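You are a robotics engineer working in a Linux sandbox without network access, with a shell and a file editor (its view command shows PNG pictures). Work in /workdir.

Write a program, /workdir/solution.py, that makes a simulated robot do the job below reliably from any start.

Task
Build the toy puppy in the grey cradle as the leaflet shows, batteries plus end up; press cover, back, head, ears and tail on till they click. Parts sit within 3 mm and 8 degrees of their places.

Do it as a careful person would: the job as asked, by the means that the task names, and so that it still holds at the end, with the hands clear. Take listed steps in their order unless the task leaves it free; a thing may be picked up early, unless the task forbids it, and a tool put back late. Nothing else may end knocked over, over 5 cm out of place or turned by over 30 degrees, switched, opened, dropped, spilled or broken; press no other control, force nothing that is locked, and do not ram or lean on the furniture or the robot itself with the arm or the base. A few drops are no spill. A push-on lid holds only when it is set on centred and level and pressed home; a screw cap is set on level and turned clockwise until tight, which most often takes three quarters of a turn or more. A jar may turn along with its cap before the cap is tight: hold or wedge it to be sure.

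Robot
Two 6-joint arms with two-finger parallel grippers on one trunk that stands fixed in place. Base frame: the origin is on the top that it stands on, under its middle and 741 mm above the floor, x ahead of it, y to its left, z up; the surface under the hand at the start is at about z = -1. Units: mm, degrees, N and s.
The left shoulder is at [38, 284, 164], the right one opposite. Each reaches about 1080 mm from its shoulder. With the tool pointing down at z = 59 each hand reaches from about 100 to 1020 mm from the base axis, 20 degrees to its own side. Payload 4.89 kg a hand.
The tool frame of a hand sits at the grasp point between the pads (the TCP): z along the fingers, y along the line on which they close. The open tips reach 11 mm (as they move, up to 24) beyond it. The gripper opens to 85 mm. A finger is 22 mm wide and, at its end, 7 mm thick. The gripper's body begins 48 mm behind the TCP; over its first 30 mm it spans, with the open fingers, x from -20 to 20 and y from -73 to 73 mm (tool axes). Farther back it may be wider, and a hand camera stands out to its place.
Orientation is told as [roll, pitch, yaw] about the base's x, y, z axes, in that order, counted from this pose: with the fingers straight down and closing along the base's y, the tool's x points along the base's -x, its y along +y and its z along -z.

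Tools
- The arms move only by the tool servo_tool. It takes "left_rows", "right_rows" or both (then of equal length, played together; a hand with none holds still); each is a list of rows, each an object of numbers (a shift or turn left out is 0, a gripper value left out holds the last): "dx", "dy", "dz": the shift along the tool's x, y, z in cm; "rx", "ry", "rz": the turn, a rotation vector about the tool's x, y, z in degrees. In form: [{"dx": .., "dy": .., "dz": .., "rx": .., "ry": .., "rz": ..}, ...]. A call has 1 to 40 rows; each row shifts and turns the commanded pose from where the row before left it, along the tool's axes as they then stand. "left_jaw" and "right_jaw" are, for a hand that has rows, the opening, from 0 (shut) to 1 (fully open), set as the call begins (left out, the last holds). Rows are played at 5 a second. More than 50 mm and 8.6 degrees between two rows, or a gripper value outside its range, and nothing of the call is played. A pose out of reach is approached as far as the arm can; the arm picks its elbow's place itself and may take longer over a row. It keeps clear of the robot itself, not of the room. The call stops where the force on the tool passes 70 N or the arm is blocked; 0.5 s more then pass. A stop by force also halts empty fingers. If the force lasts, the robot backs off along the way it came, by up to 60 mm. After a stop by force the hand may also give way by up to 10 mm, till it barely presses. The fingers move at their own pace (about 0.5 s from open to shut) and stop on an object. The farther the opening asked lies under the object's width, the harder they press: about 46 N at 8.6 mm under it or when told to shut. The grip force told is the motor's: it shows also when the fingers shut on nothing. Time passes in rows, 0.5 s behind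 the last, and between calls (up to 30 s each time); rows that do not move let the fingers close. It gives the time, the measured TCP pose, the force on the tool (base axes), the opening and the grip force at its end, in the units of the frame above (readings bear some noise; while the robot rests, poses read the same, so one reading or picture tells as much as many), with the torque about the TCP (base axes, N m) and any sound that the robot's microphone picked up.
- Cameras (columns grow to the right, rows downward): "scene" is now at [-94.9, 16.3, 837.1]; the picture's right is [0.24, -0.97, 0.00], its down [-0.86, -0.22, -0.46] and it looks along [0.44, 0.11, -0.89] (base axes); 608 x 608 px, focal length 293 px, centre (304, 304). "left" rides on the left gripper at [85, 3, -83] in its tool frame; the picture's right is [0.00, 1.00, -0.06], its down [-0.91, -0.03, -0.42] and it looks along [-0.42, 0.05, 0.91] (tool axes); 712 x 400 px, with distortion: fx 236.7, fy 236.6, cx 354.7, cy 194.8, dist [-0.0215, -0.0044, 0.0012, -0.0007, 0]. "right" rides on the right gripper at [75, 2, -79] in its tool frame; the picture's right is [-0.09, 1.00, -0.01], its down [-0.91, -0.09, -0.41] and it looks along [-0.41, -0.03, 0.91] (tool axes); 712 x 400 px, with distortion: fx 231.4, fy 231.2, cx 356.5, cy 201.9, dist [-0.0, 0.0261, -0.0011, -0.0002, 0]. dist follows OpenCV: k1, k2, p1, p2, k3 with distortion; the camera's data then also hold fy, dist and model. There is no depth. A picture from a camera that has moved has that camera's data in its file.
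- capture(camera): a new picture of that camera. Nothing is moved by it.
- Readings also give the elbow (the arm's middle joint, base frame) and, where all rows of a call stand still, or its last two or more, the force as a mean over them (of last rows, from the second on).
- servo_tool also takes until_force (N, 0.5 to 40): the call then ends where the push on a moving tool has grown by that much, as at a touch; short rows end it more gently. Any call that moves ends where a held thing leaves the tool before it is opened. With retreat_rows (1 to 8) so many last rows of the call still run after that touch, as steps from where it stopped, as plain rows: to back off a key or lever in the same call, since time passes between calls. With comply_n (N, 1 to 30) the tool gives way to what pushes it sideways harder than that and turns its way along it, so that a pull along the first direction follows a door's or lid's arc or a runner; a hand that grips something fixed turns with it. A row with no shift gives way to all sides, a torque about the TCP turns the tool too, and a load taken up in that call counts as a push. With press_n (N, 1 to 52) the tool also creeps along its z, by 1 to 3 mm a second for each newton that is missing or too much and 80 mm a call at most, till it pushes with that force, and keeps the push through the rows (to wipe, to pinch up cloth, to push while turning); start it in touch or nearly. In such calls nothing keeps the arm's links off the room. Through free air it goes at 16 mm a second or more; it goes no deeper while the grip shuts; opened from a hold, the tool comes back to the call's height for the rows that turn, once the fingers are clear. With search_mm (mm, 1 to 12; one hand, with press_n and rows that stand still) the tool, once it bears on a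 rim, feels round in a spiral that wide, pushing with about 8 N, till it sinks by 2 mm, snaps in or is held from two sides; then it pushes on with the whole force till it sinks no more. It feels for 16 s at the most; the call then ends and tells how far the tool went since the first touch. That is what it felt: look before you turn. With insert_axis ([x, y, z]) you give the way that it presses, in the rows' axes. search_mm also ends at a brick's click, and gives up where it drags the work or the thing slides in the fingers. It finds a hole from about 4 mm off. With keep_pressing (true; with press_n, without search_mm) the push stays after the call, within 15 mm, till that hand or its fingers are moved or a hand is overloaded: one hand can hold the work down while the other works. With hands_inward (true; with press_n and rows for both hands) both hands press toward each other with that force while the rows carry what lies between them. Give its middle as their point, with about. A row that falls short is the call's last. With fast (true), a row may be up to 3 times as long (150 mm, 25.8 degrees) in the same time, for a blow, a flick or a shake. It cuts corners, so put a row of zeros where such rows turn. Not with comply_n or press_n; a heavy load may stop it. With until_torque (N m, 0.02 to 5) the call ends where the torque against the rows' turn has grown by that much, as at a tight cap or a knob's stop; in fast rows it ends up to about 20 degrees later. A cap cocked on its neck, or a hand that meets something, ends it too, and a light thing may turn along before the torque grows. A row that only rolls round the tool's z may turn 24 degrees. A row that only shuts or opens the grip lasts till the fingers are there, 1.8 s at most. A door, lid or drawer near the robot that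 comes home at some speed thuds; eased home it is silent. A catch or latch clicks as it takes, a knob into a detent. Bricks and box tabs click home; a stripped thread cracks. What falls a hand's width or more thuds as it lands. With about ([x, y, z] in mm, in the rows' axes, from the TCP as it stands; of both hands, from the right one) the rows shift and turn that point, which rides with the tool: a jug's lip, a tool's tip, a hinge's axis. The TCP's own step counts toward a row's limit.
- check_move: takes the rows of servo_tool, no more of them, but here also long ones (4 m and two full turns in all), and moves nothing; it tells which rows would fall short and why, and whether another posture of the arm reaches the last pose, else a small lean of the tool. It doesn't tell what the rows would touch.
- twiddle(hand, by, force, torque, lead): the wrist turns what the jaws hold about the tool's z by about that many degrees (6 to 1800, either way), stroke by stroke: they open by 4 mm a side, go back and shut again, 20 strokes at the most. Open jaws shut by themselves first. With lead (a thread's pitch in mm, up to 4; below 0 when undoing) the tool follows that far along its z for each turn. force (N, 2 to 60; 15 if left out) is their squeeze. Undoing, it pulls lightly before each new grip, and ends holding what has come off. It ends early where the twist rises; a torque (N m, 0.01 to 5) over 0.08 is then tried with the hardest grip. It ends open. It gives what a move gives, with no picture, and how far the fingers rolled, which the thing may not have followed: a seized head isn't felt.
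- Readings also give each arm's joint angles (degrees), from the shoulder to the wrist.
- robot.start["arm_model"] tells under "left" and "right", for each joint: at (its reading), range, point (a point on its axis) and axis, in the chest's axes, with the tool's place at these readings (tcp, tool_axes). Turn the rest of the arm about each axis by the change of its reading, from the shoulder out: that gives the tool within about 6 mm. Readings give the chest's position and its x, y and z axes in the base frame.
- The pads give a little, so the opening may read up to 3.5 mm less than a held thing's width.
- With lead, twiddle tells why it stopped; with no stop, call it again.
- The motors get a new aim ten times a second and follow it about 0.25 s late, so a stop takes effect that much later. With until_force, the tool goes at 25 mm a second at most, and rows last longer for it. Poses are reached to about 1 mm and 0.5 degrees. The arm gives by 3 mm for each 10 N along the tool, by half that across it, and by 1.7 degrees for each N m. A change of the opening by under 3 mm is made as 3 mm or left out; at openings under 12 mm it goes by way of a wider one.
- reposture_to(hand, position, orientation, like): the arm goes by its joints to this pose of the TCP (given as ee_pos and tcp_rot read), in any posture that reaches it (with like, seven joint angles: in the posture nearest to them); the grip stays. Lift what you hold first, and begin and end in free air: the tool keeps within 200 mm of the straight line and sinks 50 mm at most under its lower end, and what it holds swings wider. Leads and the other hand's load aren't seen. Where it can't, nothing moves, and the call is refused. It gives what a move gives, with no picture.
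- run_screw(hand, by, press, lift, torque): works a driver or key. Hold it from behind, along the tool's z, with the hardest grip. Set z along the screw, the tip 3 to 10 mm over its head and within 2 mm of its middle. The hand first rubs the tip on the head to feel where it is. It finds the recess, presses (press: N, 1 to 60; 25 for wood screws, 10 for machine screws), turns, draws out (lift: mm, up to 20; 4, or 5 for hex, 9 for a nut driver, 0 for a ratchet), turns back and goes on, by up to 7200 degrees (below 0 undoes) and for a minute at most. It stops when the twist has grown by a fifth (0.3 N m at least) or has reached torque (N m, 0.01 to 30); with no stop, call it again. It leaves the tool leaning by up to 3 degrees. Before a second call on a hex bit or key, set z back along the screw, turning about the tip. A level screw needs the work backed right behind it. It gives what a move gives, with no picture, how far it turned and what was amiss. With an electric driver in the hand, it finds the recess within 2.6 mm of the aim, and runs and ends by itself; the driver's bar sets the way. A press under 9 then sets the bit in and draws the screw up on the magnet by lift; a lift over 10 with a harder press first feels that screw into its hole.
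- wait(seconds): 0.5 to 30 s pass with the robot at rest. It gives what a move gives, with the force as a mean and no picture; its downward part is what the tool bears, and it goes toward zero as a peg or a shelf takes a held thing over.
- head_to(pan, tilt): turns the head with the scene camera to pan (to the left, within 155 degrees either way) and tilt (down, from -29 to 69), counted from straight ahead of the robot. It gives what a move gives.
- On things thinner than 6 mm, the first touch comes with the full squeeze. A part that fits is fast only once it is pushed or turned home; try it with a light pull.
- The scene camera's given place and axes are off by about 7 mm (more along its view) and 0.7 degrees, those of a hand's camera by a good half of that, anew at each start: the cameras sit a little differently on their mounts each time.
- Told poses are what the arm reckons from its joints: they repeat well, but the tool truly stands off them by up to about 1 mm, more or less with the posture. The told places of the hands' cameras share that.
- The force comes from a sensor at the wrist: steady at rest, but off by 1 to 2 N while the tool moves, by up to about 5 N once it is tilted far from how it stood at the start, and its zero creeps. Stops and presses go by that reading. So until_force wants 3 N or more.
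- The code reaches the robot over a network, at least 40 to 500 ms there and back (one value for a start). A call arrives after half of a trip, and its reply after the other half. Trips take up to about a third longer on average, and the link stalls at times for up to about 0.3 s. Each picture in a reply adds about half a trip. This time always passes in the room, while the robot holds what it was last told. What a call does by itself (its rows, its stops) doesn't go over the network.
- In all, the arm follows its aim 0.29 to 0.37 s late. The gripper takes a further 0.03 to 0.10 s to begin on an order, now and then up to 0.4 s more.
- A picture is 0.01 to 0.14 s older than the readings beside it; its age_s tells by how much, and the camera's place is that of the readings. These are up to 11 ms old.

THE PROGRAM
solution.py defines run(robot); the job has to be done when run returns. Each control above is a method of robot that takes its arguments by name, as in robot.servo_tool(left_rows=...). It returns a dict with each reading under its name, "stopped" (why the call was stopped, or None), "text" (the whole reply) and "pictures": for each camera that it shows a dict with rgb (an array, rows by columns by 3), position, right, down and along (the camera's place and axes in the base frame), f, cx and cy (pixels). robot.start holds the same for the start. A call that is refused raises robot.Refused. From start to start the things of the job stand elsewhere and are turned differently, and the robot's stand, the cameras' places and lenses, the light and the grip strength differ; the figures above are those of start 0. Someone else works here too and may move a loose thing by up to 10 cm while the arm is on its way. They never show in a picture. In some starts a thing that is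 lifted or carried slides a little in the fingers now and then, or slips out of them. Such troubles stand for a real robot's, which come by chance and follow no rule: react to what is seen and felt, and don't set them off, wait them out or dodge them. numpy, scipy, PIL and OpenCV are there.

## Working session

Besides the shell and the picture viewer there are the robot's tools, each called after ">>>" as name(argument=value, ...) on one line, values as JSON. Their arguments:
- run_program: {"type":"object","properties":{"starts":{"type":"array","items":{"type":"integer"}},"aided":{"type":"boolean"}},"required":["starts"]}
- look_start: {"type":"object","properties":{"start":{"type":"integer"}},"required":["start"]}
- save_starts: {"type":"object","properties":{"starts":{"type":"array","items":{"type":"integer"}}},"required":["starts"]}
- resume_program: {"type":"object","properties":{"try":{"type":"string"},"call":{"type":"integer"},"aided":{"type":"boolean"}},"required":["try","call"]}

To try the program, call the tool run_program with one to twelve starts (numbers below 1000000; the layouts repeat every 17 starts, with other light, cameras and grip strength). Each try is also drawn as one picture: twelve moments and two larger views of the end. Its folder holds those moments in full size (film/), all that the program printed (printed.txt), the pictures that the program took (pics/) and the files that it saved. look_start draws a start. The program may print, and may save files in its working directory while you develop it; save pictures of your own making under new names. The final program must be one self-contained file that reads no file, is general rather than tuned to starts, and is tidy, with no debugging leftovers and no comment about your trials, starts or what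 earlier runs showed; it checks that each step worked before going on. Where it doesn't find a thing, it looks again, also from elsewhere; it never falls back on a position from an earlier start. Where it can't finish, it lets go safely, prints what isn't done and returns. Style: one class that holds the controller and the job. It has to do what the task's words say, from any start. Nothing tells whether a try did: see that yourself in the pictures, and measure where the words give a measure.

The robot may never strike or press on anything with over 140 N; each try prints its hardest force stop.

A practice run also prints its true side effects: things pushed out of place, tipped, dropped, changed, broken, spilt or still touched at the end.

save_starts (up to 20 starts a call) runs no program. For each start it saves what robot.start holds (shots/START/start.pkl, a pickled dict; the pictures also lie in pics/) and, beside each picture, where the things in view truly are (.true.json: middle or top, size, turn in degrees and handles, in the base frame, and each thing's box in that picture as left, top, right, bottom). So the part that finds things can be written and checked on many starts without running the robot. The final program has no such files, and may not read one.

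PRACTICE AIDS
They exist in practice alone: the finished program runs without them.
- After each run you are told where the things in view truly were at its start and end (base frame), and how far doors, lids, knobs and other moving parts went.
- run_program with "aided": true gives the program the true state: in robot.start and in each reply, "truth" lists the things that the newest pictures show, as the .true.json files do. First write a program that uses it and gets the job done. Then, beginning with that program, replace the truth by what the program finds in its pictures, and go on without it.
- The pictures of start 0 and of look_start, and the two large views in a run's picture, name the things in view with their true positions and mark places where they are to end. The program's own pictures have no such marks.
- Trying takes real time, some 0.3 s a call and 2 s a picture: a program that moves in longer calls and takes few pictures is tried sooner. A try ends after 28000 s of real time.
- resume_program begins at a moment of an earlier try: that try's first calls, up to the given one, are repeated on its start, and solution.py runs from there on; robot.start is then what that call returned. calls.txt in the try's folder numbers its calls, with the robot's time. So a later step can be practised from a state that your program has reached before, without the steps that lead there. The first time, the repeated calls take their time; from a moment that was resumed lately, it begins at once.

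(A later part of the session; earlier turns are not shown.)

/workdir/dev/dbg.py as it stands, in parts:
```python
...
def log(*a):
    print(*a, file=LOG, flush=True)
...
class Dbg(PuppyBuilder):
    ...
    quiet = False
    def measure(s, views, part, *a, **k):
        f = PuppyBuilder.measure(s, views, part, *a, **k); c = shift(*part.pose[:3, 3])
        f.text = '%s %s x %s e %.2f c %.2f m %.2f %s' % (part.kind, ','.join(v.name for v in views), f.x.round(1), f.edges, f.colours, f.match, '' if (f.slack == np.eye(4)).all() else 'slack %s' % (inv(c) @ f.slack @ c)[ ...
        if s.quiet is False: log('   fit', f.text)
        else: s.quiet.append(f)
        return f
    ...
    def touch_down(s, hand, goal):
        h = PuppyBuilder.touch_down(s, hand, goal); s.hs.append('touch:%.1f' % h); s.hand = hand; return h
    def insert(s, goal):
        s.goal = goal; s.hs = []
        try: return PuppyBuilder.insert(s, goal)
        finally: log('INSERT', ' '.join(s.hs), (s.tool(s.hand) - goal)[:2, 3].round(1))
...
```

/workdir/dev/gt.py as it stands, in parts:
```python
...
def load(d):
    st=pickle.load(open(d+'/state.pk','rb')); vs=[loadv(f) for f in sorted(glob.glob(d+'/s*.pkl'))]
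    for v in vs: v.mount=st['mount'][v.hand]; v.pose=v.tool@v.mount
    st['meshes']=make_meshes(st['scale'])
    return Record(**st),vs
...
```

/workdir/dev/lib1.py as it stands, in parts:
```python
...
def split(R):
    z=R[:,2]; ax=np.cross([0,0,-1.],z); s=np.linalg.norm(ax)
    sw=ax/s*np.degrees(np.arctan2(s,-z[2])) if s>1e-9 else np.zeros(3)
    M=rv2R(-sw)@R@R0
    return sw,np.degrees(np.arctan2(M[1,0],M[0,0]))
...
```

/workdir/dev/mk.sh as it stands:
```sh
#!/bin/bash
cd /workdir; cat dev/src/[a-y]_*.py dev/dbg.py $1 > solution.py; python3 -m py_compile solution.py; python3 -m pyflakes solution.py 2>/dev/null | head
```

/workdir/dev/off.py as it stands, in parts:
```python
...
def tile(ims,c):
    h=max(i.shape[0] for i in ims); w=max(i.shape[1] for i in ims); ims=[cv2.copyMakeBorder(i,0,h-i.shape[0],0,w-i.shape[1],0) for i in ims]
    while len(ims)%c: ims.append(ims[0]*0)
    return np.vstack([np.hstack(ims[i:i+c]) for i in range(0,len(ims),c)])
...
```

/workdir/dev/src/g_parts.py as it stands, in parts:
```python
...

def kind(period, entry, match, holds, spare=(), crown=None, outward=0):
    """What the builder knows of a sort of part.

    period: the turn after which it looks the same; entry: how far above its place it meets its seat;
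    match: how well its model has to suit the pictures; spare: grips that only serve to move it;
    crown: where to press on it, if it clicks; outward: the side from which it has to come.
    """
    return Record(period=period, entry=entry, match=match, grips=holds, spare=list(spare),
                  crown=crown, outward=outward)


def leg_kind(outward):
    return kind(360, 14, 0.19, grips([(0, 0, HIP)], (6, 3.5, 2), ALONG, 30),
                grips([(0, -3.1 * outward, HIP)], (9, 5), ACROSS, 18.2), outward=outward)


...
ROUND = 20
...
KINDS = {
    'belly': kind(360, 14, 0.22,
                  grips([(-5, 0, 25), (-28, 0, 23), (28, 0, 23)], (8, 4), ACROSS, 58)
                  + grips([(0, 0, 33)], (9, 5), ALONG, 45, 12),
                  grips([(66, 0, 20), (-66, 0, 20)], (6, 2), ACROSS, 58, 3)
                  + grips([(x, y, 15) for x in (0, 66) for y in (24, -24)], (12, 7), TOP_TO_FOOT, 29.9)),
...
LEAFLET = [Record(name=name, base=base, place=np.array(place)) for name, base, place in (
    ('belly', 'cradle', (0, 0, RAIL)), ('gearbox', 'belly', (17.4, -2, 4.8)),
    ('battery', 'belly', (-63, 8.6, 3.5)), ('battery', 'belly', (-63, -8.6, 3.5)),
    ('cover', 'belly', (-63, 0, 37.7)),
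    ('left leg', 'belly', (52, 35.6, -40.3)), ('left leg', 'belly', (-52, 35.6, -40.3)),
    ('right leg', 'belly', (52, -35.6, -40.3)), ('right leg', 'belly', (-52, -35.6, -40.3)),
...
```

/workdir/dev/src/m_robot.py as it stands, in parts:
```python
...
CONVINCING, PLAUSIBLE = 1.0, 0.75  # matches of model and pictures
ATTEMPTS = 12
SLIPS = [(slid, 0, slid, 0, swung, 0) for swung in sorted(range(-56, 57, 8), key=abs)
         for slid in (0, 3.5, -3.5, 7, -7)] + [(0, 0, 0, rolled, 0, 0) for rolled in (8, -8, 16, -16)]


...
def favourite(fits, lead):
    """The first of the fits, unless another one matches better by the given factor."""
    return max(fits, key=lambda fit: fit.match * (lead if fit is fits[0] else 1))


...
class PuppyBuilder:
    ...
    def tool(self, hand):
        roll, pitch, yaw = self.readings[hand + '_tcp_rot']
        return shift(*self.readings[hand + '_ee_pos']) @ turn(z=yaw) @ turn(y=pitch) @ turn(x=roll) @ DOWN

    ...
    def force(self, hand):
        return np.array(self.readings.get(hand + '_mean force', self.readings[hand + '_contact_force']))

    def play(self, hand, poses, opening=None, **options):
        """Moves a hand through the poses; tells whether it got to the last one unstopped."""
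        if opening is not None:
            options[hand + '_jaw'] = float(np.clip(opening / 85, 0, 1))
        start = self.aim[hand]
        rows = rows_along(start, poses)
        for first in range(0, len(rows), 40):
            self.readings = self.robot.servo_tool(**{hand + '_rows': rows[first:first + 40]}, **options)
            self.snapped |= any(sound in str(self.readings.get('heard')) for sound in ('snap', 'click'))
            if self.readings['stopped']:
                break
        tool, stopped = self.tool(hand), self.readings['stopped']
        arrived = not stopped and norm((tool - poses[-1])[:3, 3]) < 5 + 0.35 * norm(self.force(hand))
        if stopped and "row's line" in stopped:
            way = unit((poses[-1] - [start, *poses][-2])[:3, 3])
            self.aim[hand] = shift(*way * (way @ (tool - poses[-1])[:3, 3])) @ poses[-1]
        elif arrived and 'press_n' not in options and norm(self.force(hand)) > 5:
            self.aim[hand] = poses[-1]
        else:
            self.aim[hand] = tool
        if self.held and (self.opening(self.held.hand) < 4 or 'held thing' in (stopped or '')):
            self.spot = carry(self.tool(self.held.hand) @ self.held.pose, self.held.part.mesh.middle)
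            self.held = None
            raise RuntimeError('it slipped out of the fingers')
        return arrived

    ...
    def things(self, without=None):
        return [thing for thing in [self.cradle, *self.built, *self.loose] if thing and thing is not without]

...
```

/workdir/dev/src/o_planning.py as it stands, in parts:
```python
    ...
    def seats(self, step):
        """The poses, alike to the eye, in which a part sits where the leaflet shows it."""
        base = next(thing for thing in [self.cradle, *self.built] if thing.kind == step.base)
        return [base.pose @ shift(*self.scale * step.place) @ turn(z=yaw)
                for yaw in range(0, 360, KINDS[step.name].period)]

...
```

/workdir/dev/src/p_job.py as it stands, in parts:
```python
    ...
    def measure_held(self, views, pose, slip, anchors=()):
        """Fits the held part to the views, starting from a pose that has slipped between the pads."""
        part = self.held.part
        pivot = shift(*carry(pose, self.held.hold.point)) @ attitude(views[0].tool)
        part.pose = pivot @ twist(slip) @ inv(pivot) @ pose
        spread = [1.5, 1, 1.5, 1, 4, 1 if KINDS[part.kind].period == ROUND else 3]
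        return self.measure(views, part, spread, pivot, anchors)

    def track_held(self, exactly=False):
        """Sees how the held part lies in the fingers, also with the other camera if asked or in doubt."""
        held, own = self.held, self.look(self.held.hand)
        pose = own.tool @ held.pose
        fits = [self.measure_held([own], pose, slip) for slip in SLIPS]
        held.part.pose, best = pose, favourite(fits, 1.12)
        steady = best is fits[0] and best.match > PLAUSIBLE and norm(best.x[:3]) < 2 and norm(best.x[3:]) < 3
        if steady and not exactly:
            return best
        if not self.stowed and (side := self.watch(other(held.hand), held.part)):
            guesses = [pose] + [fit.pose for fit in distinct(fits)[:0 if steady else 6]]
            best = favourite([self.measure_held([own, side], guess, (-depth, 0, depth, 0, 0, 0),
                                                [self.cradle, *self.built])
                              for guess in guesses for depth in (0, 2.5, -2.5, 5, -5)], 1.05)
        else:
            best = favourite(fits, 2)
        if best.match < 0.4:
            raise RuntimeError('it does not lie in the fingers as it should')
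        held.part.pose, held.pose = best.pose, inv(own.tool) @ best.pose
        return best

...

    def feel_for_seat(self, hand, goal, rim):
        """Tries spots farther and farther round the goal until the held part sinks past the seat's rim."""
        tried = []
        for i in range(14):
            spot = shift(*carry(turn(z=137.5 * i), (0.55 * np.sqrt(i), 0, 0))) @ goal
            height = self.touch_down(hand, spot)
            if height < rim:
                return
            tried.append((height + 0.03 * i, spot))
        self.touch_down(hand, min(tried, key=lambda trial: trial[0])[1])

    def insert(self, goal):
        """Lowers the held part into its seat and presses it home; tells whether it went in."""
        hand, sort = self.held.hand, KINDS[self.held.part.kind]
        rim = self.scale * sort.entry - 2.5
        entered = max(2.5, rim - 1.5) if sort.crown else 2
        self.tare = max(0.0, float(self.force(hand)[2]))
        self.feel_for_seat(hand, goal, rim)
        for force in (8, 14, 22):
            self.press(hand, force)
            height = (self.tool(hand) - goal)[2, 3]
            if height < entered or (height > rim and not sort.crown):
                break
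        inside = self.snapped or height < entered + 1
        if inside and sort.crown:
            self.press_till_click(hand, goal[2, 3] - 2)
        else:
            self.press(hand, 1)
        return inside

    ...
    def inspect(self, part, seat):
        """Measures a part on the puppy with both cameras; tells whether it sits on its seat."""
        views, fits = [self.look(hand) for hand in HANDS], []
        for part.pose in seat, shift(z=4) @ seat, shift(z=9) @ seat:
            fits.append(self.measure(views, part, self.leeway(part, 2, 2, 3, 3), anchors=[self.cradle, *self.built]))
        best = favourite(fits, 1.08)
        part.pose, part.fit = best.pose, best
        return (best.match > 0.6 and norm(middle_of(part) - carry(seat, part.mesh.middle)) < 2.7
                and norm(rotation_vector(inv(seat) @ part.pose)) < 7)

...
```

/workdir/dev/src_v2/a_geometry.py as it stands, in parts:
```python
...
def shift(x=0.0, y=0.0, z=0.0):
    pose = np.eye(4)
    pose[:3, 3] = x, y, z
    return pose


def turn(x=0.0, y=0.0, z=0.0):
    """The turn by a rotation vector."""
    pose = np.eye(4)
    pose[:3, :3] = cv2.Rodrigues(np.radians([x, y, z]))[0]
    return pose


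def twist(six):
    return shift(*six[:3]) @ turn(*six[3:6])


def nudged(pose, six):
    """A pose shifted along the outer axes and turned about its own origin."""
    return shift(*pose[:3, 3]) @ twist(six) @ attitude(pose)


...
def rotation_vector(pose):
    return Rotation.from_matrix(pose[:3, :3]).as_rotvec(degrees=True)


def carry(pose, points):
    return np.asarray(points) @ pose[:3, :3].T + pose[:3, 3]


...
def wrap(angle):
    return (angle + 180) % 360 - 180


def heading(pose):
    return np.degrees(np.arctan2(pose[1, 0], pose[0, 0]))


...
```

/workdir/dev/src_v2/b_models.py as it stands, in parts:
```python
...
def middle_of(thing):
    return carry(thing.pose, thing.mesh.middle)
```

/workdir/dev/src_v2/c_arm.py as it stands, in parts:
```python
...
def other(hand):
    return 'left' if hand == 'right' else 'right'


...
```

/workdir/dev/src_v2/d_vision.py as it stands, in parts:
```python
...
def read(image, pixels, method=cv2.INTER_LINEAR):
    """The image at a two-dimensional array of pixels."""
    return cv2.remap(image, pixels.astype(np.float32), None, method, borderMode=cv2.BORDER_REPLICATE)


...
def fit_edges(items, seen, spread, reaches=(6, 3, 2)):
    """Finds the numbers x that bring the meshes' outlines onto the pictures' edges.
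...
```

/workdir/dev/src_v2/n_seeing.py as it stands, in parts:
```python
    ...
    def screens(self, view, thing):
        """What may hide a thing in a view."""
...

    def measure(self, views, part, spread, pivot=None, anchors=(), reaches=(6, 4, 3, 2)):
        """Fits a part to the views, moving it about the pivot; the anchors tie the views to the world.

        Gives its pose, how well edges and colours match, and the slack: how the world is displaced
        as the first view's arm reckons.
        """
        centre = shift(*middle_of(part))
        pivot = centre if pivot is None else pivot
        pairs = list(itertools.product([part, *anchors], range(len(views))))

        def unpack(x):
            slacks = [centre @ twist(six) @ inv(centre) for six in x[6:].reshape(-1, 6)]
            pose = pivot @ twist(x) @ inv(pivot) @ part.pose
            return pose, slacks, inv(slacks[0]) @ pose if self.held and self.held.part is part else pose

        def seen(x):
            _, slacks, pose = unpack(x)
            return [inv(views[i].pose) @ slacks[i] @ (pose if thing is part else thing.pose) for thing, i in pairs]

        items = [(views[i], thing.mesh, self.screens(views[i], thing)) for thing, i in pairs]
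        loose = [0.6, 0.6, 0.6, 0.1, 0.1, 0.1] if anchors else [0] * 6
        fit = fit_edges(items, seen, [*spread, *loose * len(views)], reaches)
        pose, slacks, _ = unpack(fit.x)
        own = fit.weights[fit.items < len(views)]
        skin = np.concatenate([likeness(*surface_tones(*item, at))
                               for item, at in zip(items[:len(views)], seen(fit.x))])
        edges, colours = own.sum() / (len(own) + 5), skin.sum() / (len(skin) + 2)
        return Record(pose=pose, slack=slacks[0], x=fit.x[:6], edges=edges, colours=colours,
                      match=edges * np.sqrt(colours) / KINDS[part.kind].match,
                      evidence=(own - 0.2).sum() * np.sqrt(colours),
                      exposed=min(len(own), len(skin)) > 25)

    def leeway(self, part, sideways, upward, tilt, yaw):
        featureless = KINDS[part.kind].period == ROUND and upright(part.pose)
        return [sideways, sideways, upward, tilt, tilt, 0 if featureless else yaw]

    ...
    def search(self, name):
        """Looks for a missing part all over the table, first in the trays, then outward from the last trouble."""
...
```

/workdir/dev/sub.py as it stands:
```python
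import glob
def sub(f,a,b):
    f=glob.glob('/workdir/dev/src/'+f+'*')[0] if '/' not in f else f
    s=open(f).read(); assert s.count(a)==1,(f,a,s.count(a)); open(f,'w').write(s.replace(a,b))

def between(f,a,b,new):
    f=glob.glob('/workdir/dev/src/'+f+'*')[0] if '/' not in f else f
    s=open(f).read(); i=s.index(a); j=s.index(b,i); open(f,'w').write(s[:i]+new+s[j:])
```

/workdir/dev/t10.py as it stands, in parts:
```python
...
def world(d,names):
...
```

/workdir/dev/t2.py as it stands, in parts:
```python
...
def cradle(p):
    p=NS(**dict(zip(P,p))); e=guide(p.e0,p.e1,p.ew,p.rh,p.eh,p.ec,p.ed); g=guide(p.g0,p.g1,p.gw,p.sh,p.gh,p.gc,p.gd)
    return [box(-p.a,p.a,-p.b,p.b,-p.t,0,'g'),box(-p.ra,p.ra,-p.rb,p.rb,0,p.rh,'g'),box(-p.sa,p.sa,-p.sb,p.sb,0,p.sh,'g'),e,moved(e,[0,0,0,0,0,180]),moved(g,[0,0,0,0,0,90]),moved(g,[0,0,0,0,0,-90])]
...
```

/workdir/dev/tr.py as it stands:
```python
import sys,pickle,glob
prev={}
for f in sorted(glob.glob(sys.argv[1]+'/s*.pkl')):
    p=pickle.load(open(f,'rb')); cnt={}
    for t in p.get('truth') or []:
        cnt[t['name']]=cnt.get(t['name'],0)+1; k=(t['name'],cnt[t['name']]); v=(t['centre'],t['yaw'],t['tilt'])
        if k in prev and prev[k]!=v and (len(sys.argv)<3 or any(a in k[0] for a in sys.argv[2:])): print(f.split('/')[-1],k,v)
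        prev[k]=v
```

View /tmp/a.jpg

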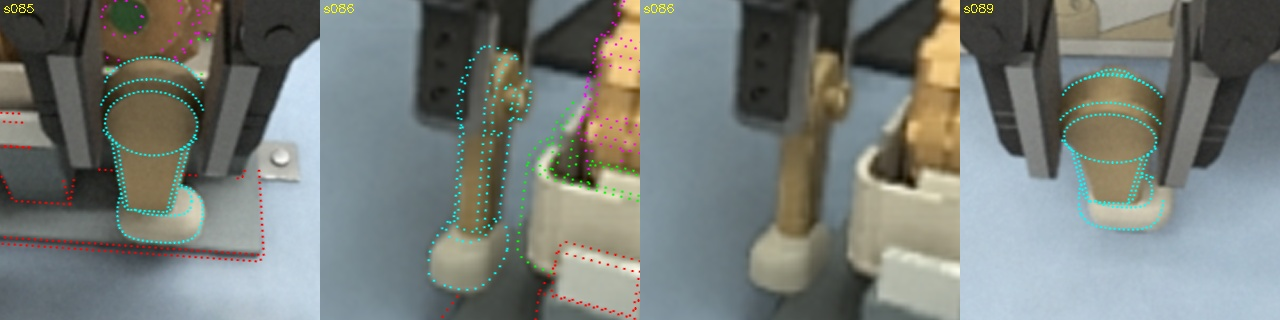

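```bash
cd /workdir && for r in 42 45; do awk '/PLAN.* ear /,0' runs/022_start$r/log.txt | grep -E "^(PLAN|INSERT|INSPECT|LINE|TRACK)|slack" | sed 's/touch://g' | awk '{$1=$1};1' | cut -c1-220; done;  python3 dev/tr.py runs/022_start45 " ear" head | tail -22; grep -h INSERT runs/02[012]*/log.txt | wc -l
```

```text
PLAN #386 t1034 cpu192 ear [263.3 191.8 0.5] [ 0. 0. -1.9] left cost 1.9 [ 0. 0. 30.4] lean [0. 0.] yaw 90.0 w 13.3 open 31.3
ear s126,s127 x [ 0.6 0.1 0.4 -0.1 -0.1 0.7] e 0.57 c 0.86 m 2.29 slack [-0.2 -0.1 -0. ]
LINE [2.29, 1.69, 1.93, 1.58, 1.21] [0.6 0.1 0.4] [-0.1 -0.1 0.7]
INSERT 5.6 5.6 6.8 6.0 5.8 7.2 7.2 5.6 7.1 7.1 6.6 7.2 7.2 7.1 5.6 8(8):5.6 14(14):5.4 22(19):-0.1* 1(4):0.1 [-0.4 -0.5]
INSPECT ear True [-0.4 0.1 0.1] [-0.4 -0.7 -1.3] [2.26, 2.29, 1.73] snap
PLAN #427 t1128 cpu199 ear [200.8 254.1 0.6] [ 0. 0. 35.8] left cost 5.2 [-0. -8.3 29.1] lean [12. -0.] yaw 90.0 w 13.3 open 31.3
ear s134,s135 x [-0.3 -0.1 0.8 0.4 0.6 -0.4] e 0.67 c 0.86 m 2.68 slack [-0.3 -0.8 0.3]
LINE [2.68, 2.69, 2.37, 2.05, 1.43] [-0.3 -0.1 0.8] [ 0.4 0.6 -0.4]
INSERT 0.8 8(8):0.5 10(11):0.5 17(16):-0.7* 1(4):-0.5 [-0.3 -0.3]
INSPECT ear True [ 0.2 -0.1 -0.4] [-0.5 0.4 0.8] [2.73, 2.68, 2.27] snap
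PLAN #396 t971 cpu173 ear [ 321.4 -338. -1.6] [ 0. 0. -34.5] right cost 2.2 [ 0. 0. 29.7] lean [0. 0.] yaw -90.0 w 12.3 open 30.3
ear s131,s132 x [ 0.3 -0.3 -0.1 -0.1 -0.6 0.6] e 0.49 c 0.73 m 1.82 slack [ 0. -0.4 0.3]
LINE [1.82, 1.58, 1.61, 1.19, 0.95] [ 0.3 -0.3 -0.1] [-0.1 -0.6 0.6]
INSERT 0.8 8(7):0.6 10(10):0.5 17(16):0.3 24(23):-0.6* 1(4):-0.4 [-0.1 0.4]
INSPECT ear True [ 0.3 -0.1 0.3] [-0.7 0.5 -1.3] [2.41, 2.33, 2.2] snap
PLAN #425 t1040 cpu182 ear [ 230.4 -375.6 -1.6] [ 0. 0. 133.2] right cost 6.5 [-0. -5.3 29.4] lean [25. -0.] yaw 90.0 w 12.3 open 24.3
TRACK ear first 1.33 best 1.67 [-0.3 -0.3 -0.2] [ 0.1 1.3 -1.5]
ear s139,s140 x [-0.4 -0.2 0.3 -0.2 0.4 -1.3] e 0.44 c 0.74 m 1.64 slack [ 0.1 -0.2 0.2]
LINE [1.64, 1.7, 1.53, 1.25, 1.08] [-0.4 -0.2 0.3] [-0.2 0.4 -1.3]
INSERT 5.7 5.7 5.7 5.5 5.5 4.8 5.9 5.6 4.6 5.8 5.9 6.1 5.8 5.7 4.8 8(8):4.6 14(13):4.4 22(21):4.1 1(4):4.4 [0.8 0.9]
ear s142,s143 x [ 0.5 0.3 -0.5 -0.2 0.3 -1.4] e 0.43 c 0.74 m 1.60 slack [-0.1 -0.1 -0. ]
LINE [1.6, 1.38, 1.48, 1.05, 1.37] [ 0.5 0.3 -0.5] [-0.2 0.3 -1.4]
INSERT 4.7 4.7 4.7 4.7 6.2 4.8 6.6 6.4 6.4 6.0 6.3 6.4 6.2 6.3 4.8 8(6):1.6 10(9):0.5 17(15):-0.4* 1(3):-0.3 [0.4 0.4]
INSPECT ear True [-0.3 -0.4 -0.9] [-0.3 -0.3 0.5] [2.27, 2.13, 0.61] snap
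s103.pkl ('brown ear', 1) ([231.0, -375.0, 13.0], -44.0, 0)
s121.pkl ('puppy head', 1) ([316.0, 298.0, 45.0], -124.0, 0)
s122.pkl ('puppy head', 1) ([305.0, 54.0, 193.0], -84.0, 0)
s123.pkl ('puppy head', 1) ([305.0, 54.0, 184.0], -84.0, 0)
s125.pkl ('puppy head', 1) ([304.0, 55.0, 161.0], -84.0, 0)
s128.pkl ('brown ear', 1) ([321.0, -338.0, 13.0], -37.0, 0)
s129.pkl ('brown ear', 1) ([322.0, -338.0, 35.0], -37.0, 0)
s130.pkl ('brown ear', 1) ([231.0, -375.0, 13.0], -44.0, 0)
s130.pkl ('brown ear', 2) ([294.0, 39.0, 224.0], 95.0, 0)
s131.pkl ('brown ear', 2) ([294.0, 40.0, 211.0], 95.0, 0)
s132.pkl ('brown ear', 2) ([294.0, 39.0, 211.0], 95.0, 0)
s133.pkl ('puppy head', 1) ([305.0, 55.0, 161.0], -84.0, 0)
s133.pkl ('brown ear', 2) ([294.0, 40.0, 193.0], 95.0, 0)
s137.pkl ('brown ear', 1) ([230.0, -375.0, 40.0], -38.0, 1)
s138.pkl ('brown ear', 1) ([315.0, 44.0, 243.0], 105.0, 1)
s139.pkl ('brown ear', 1) ([318.0, 43.0, 212.0], 105.0, 1)
s140.pkl ('brown ear', 1) ([318.0, 43.0, 211.0], 105.0, 1)
s141.pkl ('puppy head', 1) ([304.0, 55.0, 161.0], -82.0, 1)
s141.pkl ('brown ear', 1) ([318.0, 43.0, 212.0], 105.0, 1)
s141.pkl ('brown ear', 2) ([294.0, 40.0, 193.0], 97.0, 1)
s142.pkl ('brown ear', 1) ([318.0, 43.0, 212.0], 104.0, 2)
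s144.pkl ('brown ear', 1) ([318.0, 43.0, 193.0], 102.0, 1)
311
```

```bash
cd /workdir && python3 - <<'E'
import glob,re,collections
H=collections.defaultdict(list)
for d in sorted(glob.glob('runs/02[012]*')):
    for l in open(d+'/log.txt'):
        if l.startswith('scale'): s=float(l.split()[1])/170
        if l.startswith('PLAN'): k=re.match(r'PLAN \S+ \S+ \S+ ([a-z ]+) ',l)[1].split()[-1]
        if l.startswith('INSERT'):
            t=[float(x)/s for x in re.findall(r'touch:(\S+)',l)]
            H[k].append('>'.join('%.1f'%x for x in (t if len(t)<4 else t[:2]+t[-1:])) if len(t)>1 or abs(t[0])>2 else '')
for k,v in H.items(): print(k,len(v),' '.join(filter(None,v)))
E
awk '/PLAN #364/,/INSPECT/' runs/022_start49/log.txt | tail -22 | awk '{$1=$1};1' | cut -c1-150
```

```text
belly 22 9.1 9.3 8.9 8.6 9.7 8.7 8.2 10.4
gearbox 19 17.2
battery 44 34.3>0.7 34.3>34.3>0.6 34.1>34.5>0.1 34.5>34.4>0.6 34.1>34.1>0.2 34.2>34.2>0.2 34.0>34.1>0.2 35.1>1.1 2.2 34.5>0.5 33.5>33.4>-0.6 35.8>35.9>2.0 34.4>0.6 33.3>33.3>-0.6
cover 21 2.1 2.8
leg 95 6.5 4.7 9.4 9.9 17.2>17.0>10.8 10.6 10.2 9.8 4.4 12.9>12.4>11.1 9.7 9.3
back 20 
tail 17 2.1 2.1
collar 19 
head 19 8.8 7.9 9.3>9.3>9.1 6.9 9.2 8.8 8.7 7.7 7.3 7.5 8.8 7.6 7.6 8.7 7.5 8.3 8.6 8.0 9.5
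ear 35 6.7>1.1 2.1 2.2 6.5>7.0>5.1 5.5>5.5>5.5 7.0>7.0>1.5 7.1>7.4>1.5 2.1 6.0>6.0>5.1 5.0>5.0>5.1
look s120 right #378
#379 t1040 l 23 [190.1 41.6 326.2] lean [-31.8 -31.8] yaw -45.0 err [-0.4 0.8 -0.5] F [ 0.62 -0.7 1.54] w 76.0
look s121 left #380
head s120,s121 x [ 0.7 -0.3 0.1 0.1 -0.1 0.8] e 0.55 c 0.91 m 2.28 slack [-0.5 0.3 0.2]
LINE [2.28, 2.28, 2.32, 2.2, 2.32] [ 0.7 -0.3 0.1] [ 0.1 -0.1 0.8]
#381 t1045 r 4 [286.8 -67.4 199.8] lean [0.2 0.2] yaw 90.6 err [-0.1 -0.3 0.4] F [ 0.1 -0.5 0.6] w 54.0 {'until_force': 5}
#382 t1048 r 15 [286.8 -67.4 179.8] lean [0.2 0.2] yaw 90.6 err [-0.1 -0.5 13.5] F [-0.6 -2.6 0.3] w 54.0 {'until_force': 5} NOT stopped in row 10 (ri
#383 t1051 r 8 [286.8 -67.4 193.3] lean [0.2 0.2] yaw 90.6 err [-0.3 -0.4 -1.7] F [-1.74 -1.99 6.5 ] w 54.0 {'press_n': 8.6}
#384 t1053 r 8 [286.5 -67.8 191.6] lean [0.3 0.2] yaw 90.9 err [ 0.5 0.4 -0.6] F [-2.46 -2.22 9.15] w 54.0 {'press_n': 10.6}
#385 t1056 r 8 [287. -67.4 191. ] lean [0.3 0.1] yaw 90.9 err [-0.2 0. -1.6] F [-2.98 -3.46 15.42] w 54.0 {'press_n': 17.6}
#386 t1058 r 8 [286.8 -67.4 189.4] lean [0.2 0.1] yaw 90.9 err [ 0.2 -0.1 -1. ] F [-3.7 -4.27 22.73] w 54.0 {'press_n': 24.6}
#387 t1061 r 8 [287. -67.5 188.4] lean [0.3 0.1] yaw 90.9 err [ 0.3 0.9 -0.9] F [-4.28 -2.95 29.35] w 53.6 {'press_n': 31.6}
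#388 t1063 r 8 [287.3 -66.6 187.5] lean [0.6 0. ] yaw 90.9 err [ 0.7 0.9 -1.1] F [-5.17 -2.55 36.65] w 53.6 {'press_n': 38.6}
#389 t1066 r 8 [288. -65.7 186.4] lean [ 0.8 -0.1] yaw 91.1 err [-0.1 -0.3 -8.2] F [-5.54 -1.14 38.52] w 53.6 {'press_n': 45.6} {'heard': 'snap'}
#390 t1068 r 8 [287.9 -66. 178.2] lean [ 1.1 -0.1] yaw 91.0 err [-0.7 -0.8 0.2] F [-0.09 0.87 5.99] w 53.6 {'press_n': 1.6}
INSERT touch:9.5 8(6):7.8 10(9):7.2 17(15):5.6 24(23):4.6 31(29):3.7 38(37):2.6 45(39):-5.6* 1(6):-5.4 [0.4 0.6]
#391 t1070 r 1 [287.2 -66.8 178.4] lean [1. 0.] yaw 90.9 err [-0.1 -0.1 -0.5] F [0.04 0.02 1.05] w 62.0
#392 t1072 r 6 [287.1 -66.9 237.9] lean [0.5 0.2] yaw 90.9 err [ 0. -0. -0.2] F [-0.4 0. -0.3] w 62.0
#393 t1073 r 1 [287.1 -66.9 237.7] lean [0.1 0.2] yaw 90.9 err [ 0. -0. -0.1] F [-0.41 0.12 -0.22] w 76.0
look s122 left #394
look s123 right #395
INSPECT head True [ 1.3 -0.3 0. ] [-0.5 2.6 -1. ] [2.19, 2.18, 2.13] snap
```

```bash
cd /workdir && python3 - <<'E'
import sys; sys.path.insert(0,'dev')
from sub import *
between('n_','    def measure(','        own = fit.weights','''    def measure(self, views, part, spread, pivot=None, anchors=(), reaches=(6, 4, 3, 2)):
        """Fits a part to the views, moving it about the pivot; the anchors tie the views to the puppy.

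        Gives its pose, how well edges and colours match, and the slack: how the puppy is displaced,
        by its play in the cradle and by the error of the first view's arm.
        """
        centre = shift(*middle_of(part))
        pivot = centre if pivot is None else pivot
        hub = shift(*middle_of(anchors[-1])) if anchors else centre
        pairs = list(itertools.product([part, *anchors], range(len(views))))

        def unpack(x):
            errors = [about(centre, six) for six in x[12:].reshape(-1, 6)]
            return about(pivot, x) @ part.pose, errors, [error @ about(hub, x[6:]) for error in errors]

        def seen(x):
            pose, errors, slacks = unpack(x)
            if self.held and self.held.part is part:
                pose = inv(slacks[0]) @ pose
            return [inv(views[i].pose) @ (errors if thing is self.cradle else slacks)[i]
                    @ (pose if thing is part else thing.pose) for thing, i in pairs]

        items = [(views[i], thing.mesh, self.screens(views[i], thing)) for thing, i in pairs]
        play, error = PLAY * (len(anchors) > 1), ARM_ERROR * (len(anchors) > 0)
        fit = fit_edges(items, seen, [*spread, *play, *np.tile(error, len(views))], reaches)
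        pose, _, slacks = unpack(fit.x)
''')
sub('a_','def nudged(','''def about(pivot, six):
    """The motion that shifts and turns along and about the axes of a pivot."""
    return pivot @ twist(six) @ inv(pivot)


def nudged(''')
sub('p_','pivot @ twist(slip) @ inv(pivot) @ pose','about(pivot, slip) @ pose')
sub('m_','ATTEMPTS = 12\n','''ATTEMPTS = 12
ARM_ERROR = np.array([0.6, 0.6, 0.6, 0.1, 0.1, 0.1])
PLAY = np.array([0.7, 0.7, 0.3, 0.3, 0.2, 1.5])  # of the puppy in its cradle
''')
E
cat > dev/t12.py <<'E'
__name__='x'; exec(open('/workdir/dev/t10.py').read())
# line-up variants against where the tool ended
BASE={s.name:s.base for s in LEAFLET}; out=[]
num=lambda l:[np.array(re.findall(r'-?[\d.]+(?:e-?\d+)?',x),float) for x in re.findall(r'\[([-\d. ,e]*)\]',l)]
P0=PLAY
for d in sys.argv[2:]:
    names=None
    for l in open(d+'/log.txt'):
        l=' '.join(l.split())
        if 'slack [' in l and (m:=re.search(r' (s\d+),(s\d+) x',l)): names=m.groups(); goal=None
        if l.startswith('#') and 'until_force' in l and names and 'FORCE' in l and goal is None: goal=num(l)[0]
        if 'press_n' in l: V=num(l); end=V[0]+V[2]
        if l.startswith('INSERT') and names and goal is not None:
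            b,vs=world(d,names); k=b.held.part.kind; R=[]
            b.built=[t for t in b.things()[1:] if norm((t.pose-b.cradle.pose)[:2,3])<80]; b.loose=[]
            pose=vs[0].tool@b.held.pose
            seat=min((s for st in LEAFLET if st.name==k for s in b.seats(st)),key=lambda s:norm((s-pose)[:2,3])+norm(rotation_vector(inv(s)@pose)))
            for PLAY,A in ((P0*0,b.built),(P0,b.built),(P0,[t for t in b.built if t.kind in BASE.values()]),(P0,[t for t in b.built if t.kind==BASE[k]])):
                f=favourite([b.measure_held(vs,pose,(-e,0,e,0,0,0),[b.cradle,*A[::-1]]) for e in (0,2.5,-2.5)],1.05)
                R.append((f.slack@seat@inv(f.pose)@vs[0].tool)[:2,3]-end[:2])
            out.append((d,names,k,l.count('touch'),float(re.findall(r'touch:(\S+)',l)[0]),np.array(R))); names=None
pickle.dump(out,open(sys.argv[1],'wb'))
E
(timeout 570 python3 dev/t12.py /tmp/l1.pk runs/022_start4[1236] &) ; timeout 570 python3 dev/t12.py /tmp/l2.pk runs/022_start4[4589]; while pgrep -f t12.py >/dev/null; do sleep 2; done
cat > /tmp/ev.py <<'E'
import pickle,numpy as np,glob
np.set_printoptions(precision=1,suppress=True)
O=sum((pickle.load(open(f,'rb')) for f in glob.glob('/tmp/l?.pk')),[])
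for k in dict.fromkeys(o[2] for o in O):
    R=np.array([o[5] for o in O if o[2]==k and abs(o[5][0]).max()<2]); print(k,len(R),'rms',np.sqrt((R**2).sum(2).mean(0)).round(2).tolist(),'mean',*R.mean(0))
for o in O:
    if o[3]>1 or 'leg' in o[2] and o[4]>4: print(o[0][-2:],o[1][0],o[2],o[3],o[4],*o[5])
E
python3 /tmp/ev.py
```

```text
belly 8 rms [0.49, 0.49, 0.49, 0.49] mean [-0.2 -0.1] [-0.2 -0.1] [-0.2 -0.1] [-0.2 -0.1]
gearbox 8 rms [0.73, 0.76, 0.76, 0.76] mean [-0.1  0.1] [-0.1  0.1] [-0.1  0.1] [-0.1  0.1]
battery 16 rms [0.71, 0.74, 0.62, 0.62] mean [-0.2  0.1] [-0.1  0.2] [-0.1  0.1] [-0.1  0.1]
cover 8 rms [0.5, 0.54, 0.49, 0.49] mean [-0.1 -0.2] [0.2 0. ] [ 0.1 -0.2] [ 0.1 -0.2]
left leg 16 rms [0.56, 0.77, 0.94, 0.94] mean [-0.2 -0.1] [-0.4 -0.2] [-0.4 -0.3] [-0.4 -0.3]
right leg 15 rms [0.6, 0.92, 0.94, 0.94] mean [-0.1 -0. ] [-0.2  0.2] [-0.3  0.2] [-0.3  0.2]
back 8 rms [0.39, 0.53, 0.55, 0.55] mean [-0.   0.1] [-0.1  0.2] [-0.1  0.1] [-0.1  0.1]
tail 8 rms [0.54, 0.52, 0.51, 0.5] mean [-0.2 -0. ] [-0.2 -0. ] [-0.2 -0. ] [-0.2 -0.1]
collar 8 rms [0.64, 0.79, 0.8, 0.76] mean [0. 0.] [-0.3  0. ] [-0.4  0.1] [-0.3  0.1]
head 8 rms [0.63, 1.14, 1.07, 1.03] mean [-0.4 -0.2] [-0.8 -0.2] [-0.7 -0.3] [-0.7 -0.2]
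ear 17 rms [0.67, 0.71, 0.9, 0.84] mean [-0.1  0.1] [-0.1  0.1] [0.1 0.2] [0.  0.2]
45 s139 ear 15 5.7 [-0.8 -0.9] [-0.8 -1.1] [-0.5 -0.9] [-0.6 -0.9]
45 s142 ear 15 4.7 [-0.5 -0.5] [-0.6 -0.3] [1.5 0.8] [-0.3 -0. ]
49 s046 battery 6 33.4 [-0.9  0.8] [-0.8  0.8] [-0.5  0.6] [-0.5  0.6]
42 s126 ear 15 5.6 [0.4 0.5] [0.3 0.5] [0.4 0.6] [0.4 0.5]
43 s040 battery 5 33.3 [-0.   0.5] [0.1 0.6] [0.3 0.4] [0.3 0.4]
43 s081 right leg 1 8.8 [-0.6 -0.8] [-1.4 -1.7] [-0.9 -0.7] [-0.9 -0.7]
43 s145 ear 3 6.5 [0.7 0.6] [0.7 0.5] [0.7 0.5] [0.5 0.5]
43 s153 ear 3 6.6 [-0.8  0.7] [-0.9  0.8] [-0.7  0.8] [-0.7  0.8]
46 s043 battery 2 32.1 [-0.6 -0.8] [-0.6 -0.7] [-0.5 -0.6] [-0.5 -0.6]
46 s085 right leg 1 9.2 [-2.6 -0.7] [-3.   0.3] [-3.4 -0. ] [-3.4 -0. ]
46 s098 right leg 6 16.0 [-3.4 -0.3] [-3.2 -0.8] [-3.4 -0.9] [-3.4 -0.9]
46 s111 right leg 1 9.9 [-2.1 -0.8] [-3.9  0.8] [-3.9  0.9] [-3.9  0.9]
46 s124 right leg 1 9.5 [-2.1 -0.9] [-2.4 -1.2] [-2.4 -0.8] [-2.4 -0.8]
46 s137 right leg 1 9.1 [-2.5 -0.9] [-4.5  1.2] [-4.3  0.6] [-4.3  0.6]
46 s150 right leg 1 4.1 [-2.7  0.7] [-3.  1.] [-5.4  1.6] [-5.4  1.6]
46 s162 right leg 6 12.0 [-2.9  0.8] [-4.6  2.8] [-4.7  3. ] [-4.7  3. ]
46 s180 right leg 1 9.0 [-2.7 -0. ] [-3.7  0.9] [-3.9  1.4] [-3.9  1.4]
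46 s192 right leg 1 8.7 [-2.5 -0.2] [-2.7 -0.5] [-4.5  3.1] [-4.5  3.1]
```

```bash
cd /workdir && python3 - <<'E'
import sys; sys.path.insert(0,'dev')
from sub import *
sub('/workdir/dev/t12.py',"R.append((f.slack@seat@inv(f.pose)@vs[0].tool)[:2,3]-end[:2])","""B=[t for t in b.built if t.kind=='belly']; T=[t for v in vs for t in v.truth if 'belly' in t['name']]
                R.append([*(f.slack@seat@inv(f.pose)@vs[0].tool)[:2,3]-end[:2], wrap(heading(f.slack@B[0].pose)-T[0]['yaw']-180) if B and T else 0])""")
sub('/workdir/dev/t12.py',"R=[]\n","R=[]\n            if k in ('belly','cover','collar','tail','ear'): continue\n")
E
(timeout 570 python3 dev/t12.py /tmp/l1.pk runs/022_start4[1236] &) ; timeout 570 python3 dev/t12.py /tmp/l2.pk runs/022_start4[4589]; while pgrep -f t12.py >/dev/null; do sleep 2; done
python3 - <<'E'
import pickle,numpy as np,glob
np.set_printoptions(precision=2,suppress=True)
O=sum((pickle.load(open(f,'rb')) for f in glob.glob('/tmp/l?.pk')),[])
for k in dict.fromkeys(o[2] for o in O):
    R=np.array([o[5][:,2] for o in O if o[2]==k]); print(k,len(R),'rms',np.sqrt((R**2).mean(0)),'mean',R.mean(0))
for o in O:
    if 'leg' in o[2] and o[4]>4: print(o[0][-2:],o[1][0],o[2],o[3],o[4],o[5][:,2])
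E
```

```text
gearbox 8 rms [0.36 0.37 0.37 0.37] mean [0.1  0.09 0.09 0.09]
battery 16 rms [0.43 0.3  0.3  0.3 ] mean [-0.14  0.    0.04  0.04]
left leg 16 rms [0.38 0.34 0.33 0.33] mean [-0.13 -0.1  -0.07 -0.07]
right leg 24 rms [1.4  1.17 0.8  0.8 ] mean [-0.92 -0.63 -0.36 -0.36]
back 8 rms [0.36 0.31 0.39 0.39] mean [-0.02  0.01  0.16  0.16]
head 8 rms [0.75 0.44 0.33 0.31] mean [-0.25  0.    0.06  0.06]
43 s081 right leg 1 8.8 [-0.64 -0.39 -0.19 -0.19]
46 s085 right leg 1 9.2 [-1.04 -0.33 -0.25 -0.25]
46 s098 right leg 6 16.0 [-2.04 -2.58 -2.   -2.  ]
46 s111 right leg 1 9.9 [-2.02 -0.51 -0.51 -0.51]
46 s124 right leg 1 9.5 [-2.04 -2.11 -2.   -2.  ]
46 s137 right leg 1 9.1 [-2.04 -0.18 -0.35 -0.35]
46 s150 right leg 1 4.1 [-3.04 -3.   -1.84 -1.84]
46 s162 right leg 6 12.0 [-2.06 -0.59 -0.46 -0.46]
46 s180 right leg 1 9.0 [-2.08 -1.89 -1.17 -1.17]
46 s192 right leg 1 8.7 [-2.08 -2.26 -0.53 -0.53]
```

```bash
cd /workdir && python3 - <<'E'
import sys; sys.path.insert(0,'dev')
from sub import *
sub('p_',''',
                                                [self.cradle, *self.built])''',''', self.anchors(held.part))''')
sub('p_','anchors=[self.cradle, *self.built])','anchors=self.anchors(part))')
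sub('n_','    def leeway(','''    def anchors(self, part):
        """The cradle and the part of the puppy that is to take the given one."""
        base = next(step.base for step in LEAFLET if step.name == part.kind)
        return [self.cradle] + [thing for thing in self.built if thing.kind == base]

    def leeway(''')
sub('g_','crown=None, outward=0):','crown=None, outward=0, rim=None):')
sub('g_','''    period: the turn after which it looks the same; entry: how far above its place it meets its seat;
''','''    period: the turn after which it looks the same; entry: how far above its place it meets its seat;
    rim: the height below which it is inside;
''')
sub('g_','crown=crown, outward=outward)','crown=crown, outward=outward, rim=rim or entry - 2.5)')
sub('g_','18.2), outward=outward)','18.2), outward=outward, rim=6)')
between('p_','    def feel_for_seat(','    def insert(','''    def feel_for_seat(self, hand, goal, rim):
        """Tries spots farther and farther round the goal, then small turns, until the held part sinks in."""
        tried, pivot = [], goal @ self.held.pose
        for i, yaw in enumerate([0] * 14 + [6, -6]):
            if yaw:
                spot = about(pivot, (0, 0, 0, 0, 0, yaw)) @ min(tried[:14])[2]
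            else:
                spot = shift(*carry(turn(z=137.5 * i), (0.55 * np.sqrt(i), 0, 0))) @ goal
            height = self.touch_down(hand, spot)
            if height < rim:
                return
            tried.append((height + 0.03 * i, i, spot))
        self.touch_down(hand, min(tried)[2])

''')
sub('p_','rim = self.scale * sort.entry - 2.5','rim = self.scale * sort.rim')
sub('p_','1 if KINDS[part.kind].period == ROUND else 3]','1 if KINDS[part.kind].period == ROUND else 3 * len(views)]')
sub('m_','< 5 + 0.35 * norm(self.force(hand))','< 8 + 0.35 * norm(self.force(hand))')
E
for r in 44 45 46; do grep -B4 "TROUBLE.*no longer" runs/022_start$r/log.txt | grep -E "fit|cand" | awk '{$1=$1};1' | cut -c1-170; done
```

```text
fit collar s107 x [ 0.4 -0.1 0. 0. 0. 0. ] e 0.02 c 0.05 m 0.02
cand collar [([364.0, -441.0, 3.0], 1.0, 0.11)]
fit collar s106 x [-0.5 -0.1 0. 0. 0. 0. ] e 0.01 c 0.04 m 0.01
cand collar [([406.0, -320.0, 3.0], 1.0, 0.92)]
fit belly s018 x [-0.5 -0.5 0. 0. 0. -0.1] e 0.43 c 0.69 m 1.63
cand belly [([266.0, 405.0, 21.0], 1.0, 1.96), ([266.0, 405.0, 20.0], 1.0, 1.4)]
fit right leg s171 x [0. 0. 0. 0. 0. 0.] e 0.00 c 0.00 m 0.00
fit right leg s201 x [0. 0. 0. 0. 0. 0.] e 0.00 c 0.00 m 0.00
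fit back s222 x [ 0.5 -0. 0. 0. 0. -0.1] e 0.52 c 0.95 m 1.94
cand back [([404.0, 325.0, 40.0], 1.0, 2.41), ([404.0, 325.0, 40.0], 1.0, 1.79)]
```

```bash
cd /workdir && python3 - <<'E'
import sys; sys.path.insert(0,'dev')
from sub import *
between('m_','def distinct(','class PuppyBuilder','''def agree(one, other):
    """Whether two fits have come to much the same pose."""
    gap = inv(one.pose) @ other.pose
    return norm(gap[:3, 3]) + norm(rotation_vector(gap)) < 7


def distinct(fits):
    """The fits, best first, without those that only repeat a better one."""
    kept = []
    for fit in sorted(fits, key=lambda fit: -fit.match):
        if not any(agree(better, fit) for better in kept):
            kept.append(fit)
    return kept


''')
between('p_','''        if (fit.match < (PLAUSIBLE if reach''','''        self.loose.append(part)

    def confirm_n''','''        if reach or fit.exposed:
            if (fit.match < (PLAUSIBLE if reach else 0.6) or norm(fit.x[:2]) > 3 or abs(fit.x[5]) > 12
                    or any(rival.fit.match > 1.2 * fit.match and not agree(rival.fit, fit) for rival in rivals)):
                raise RuntimeError('it is no longer where it was')
            part.pose = fit.pose
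''')
E
bash dev/mk.sh dev/x3.py
```

```text
(no output)
```

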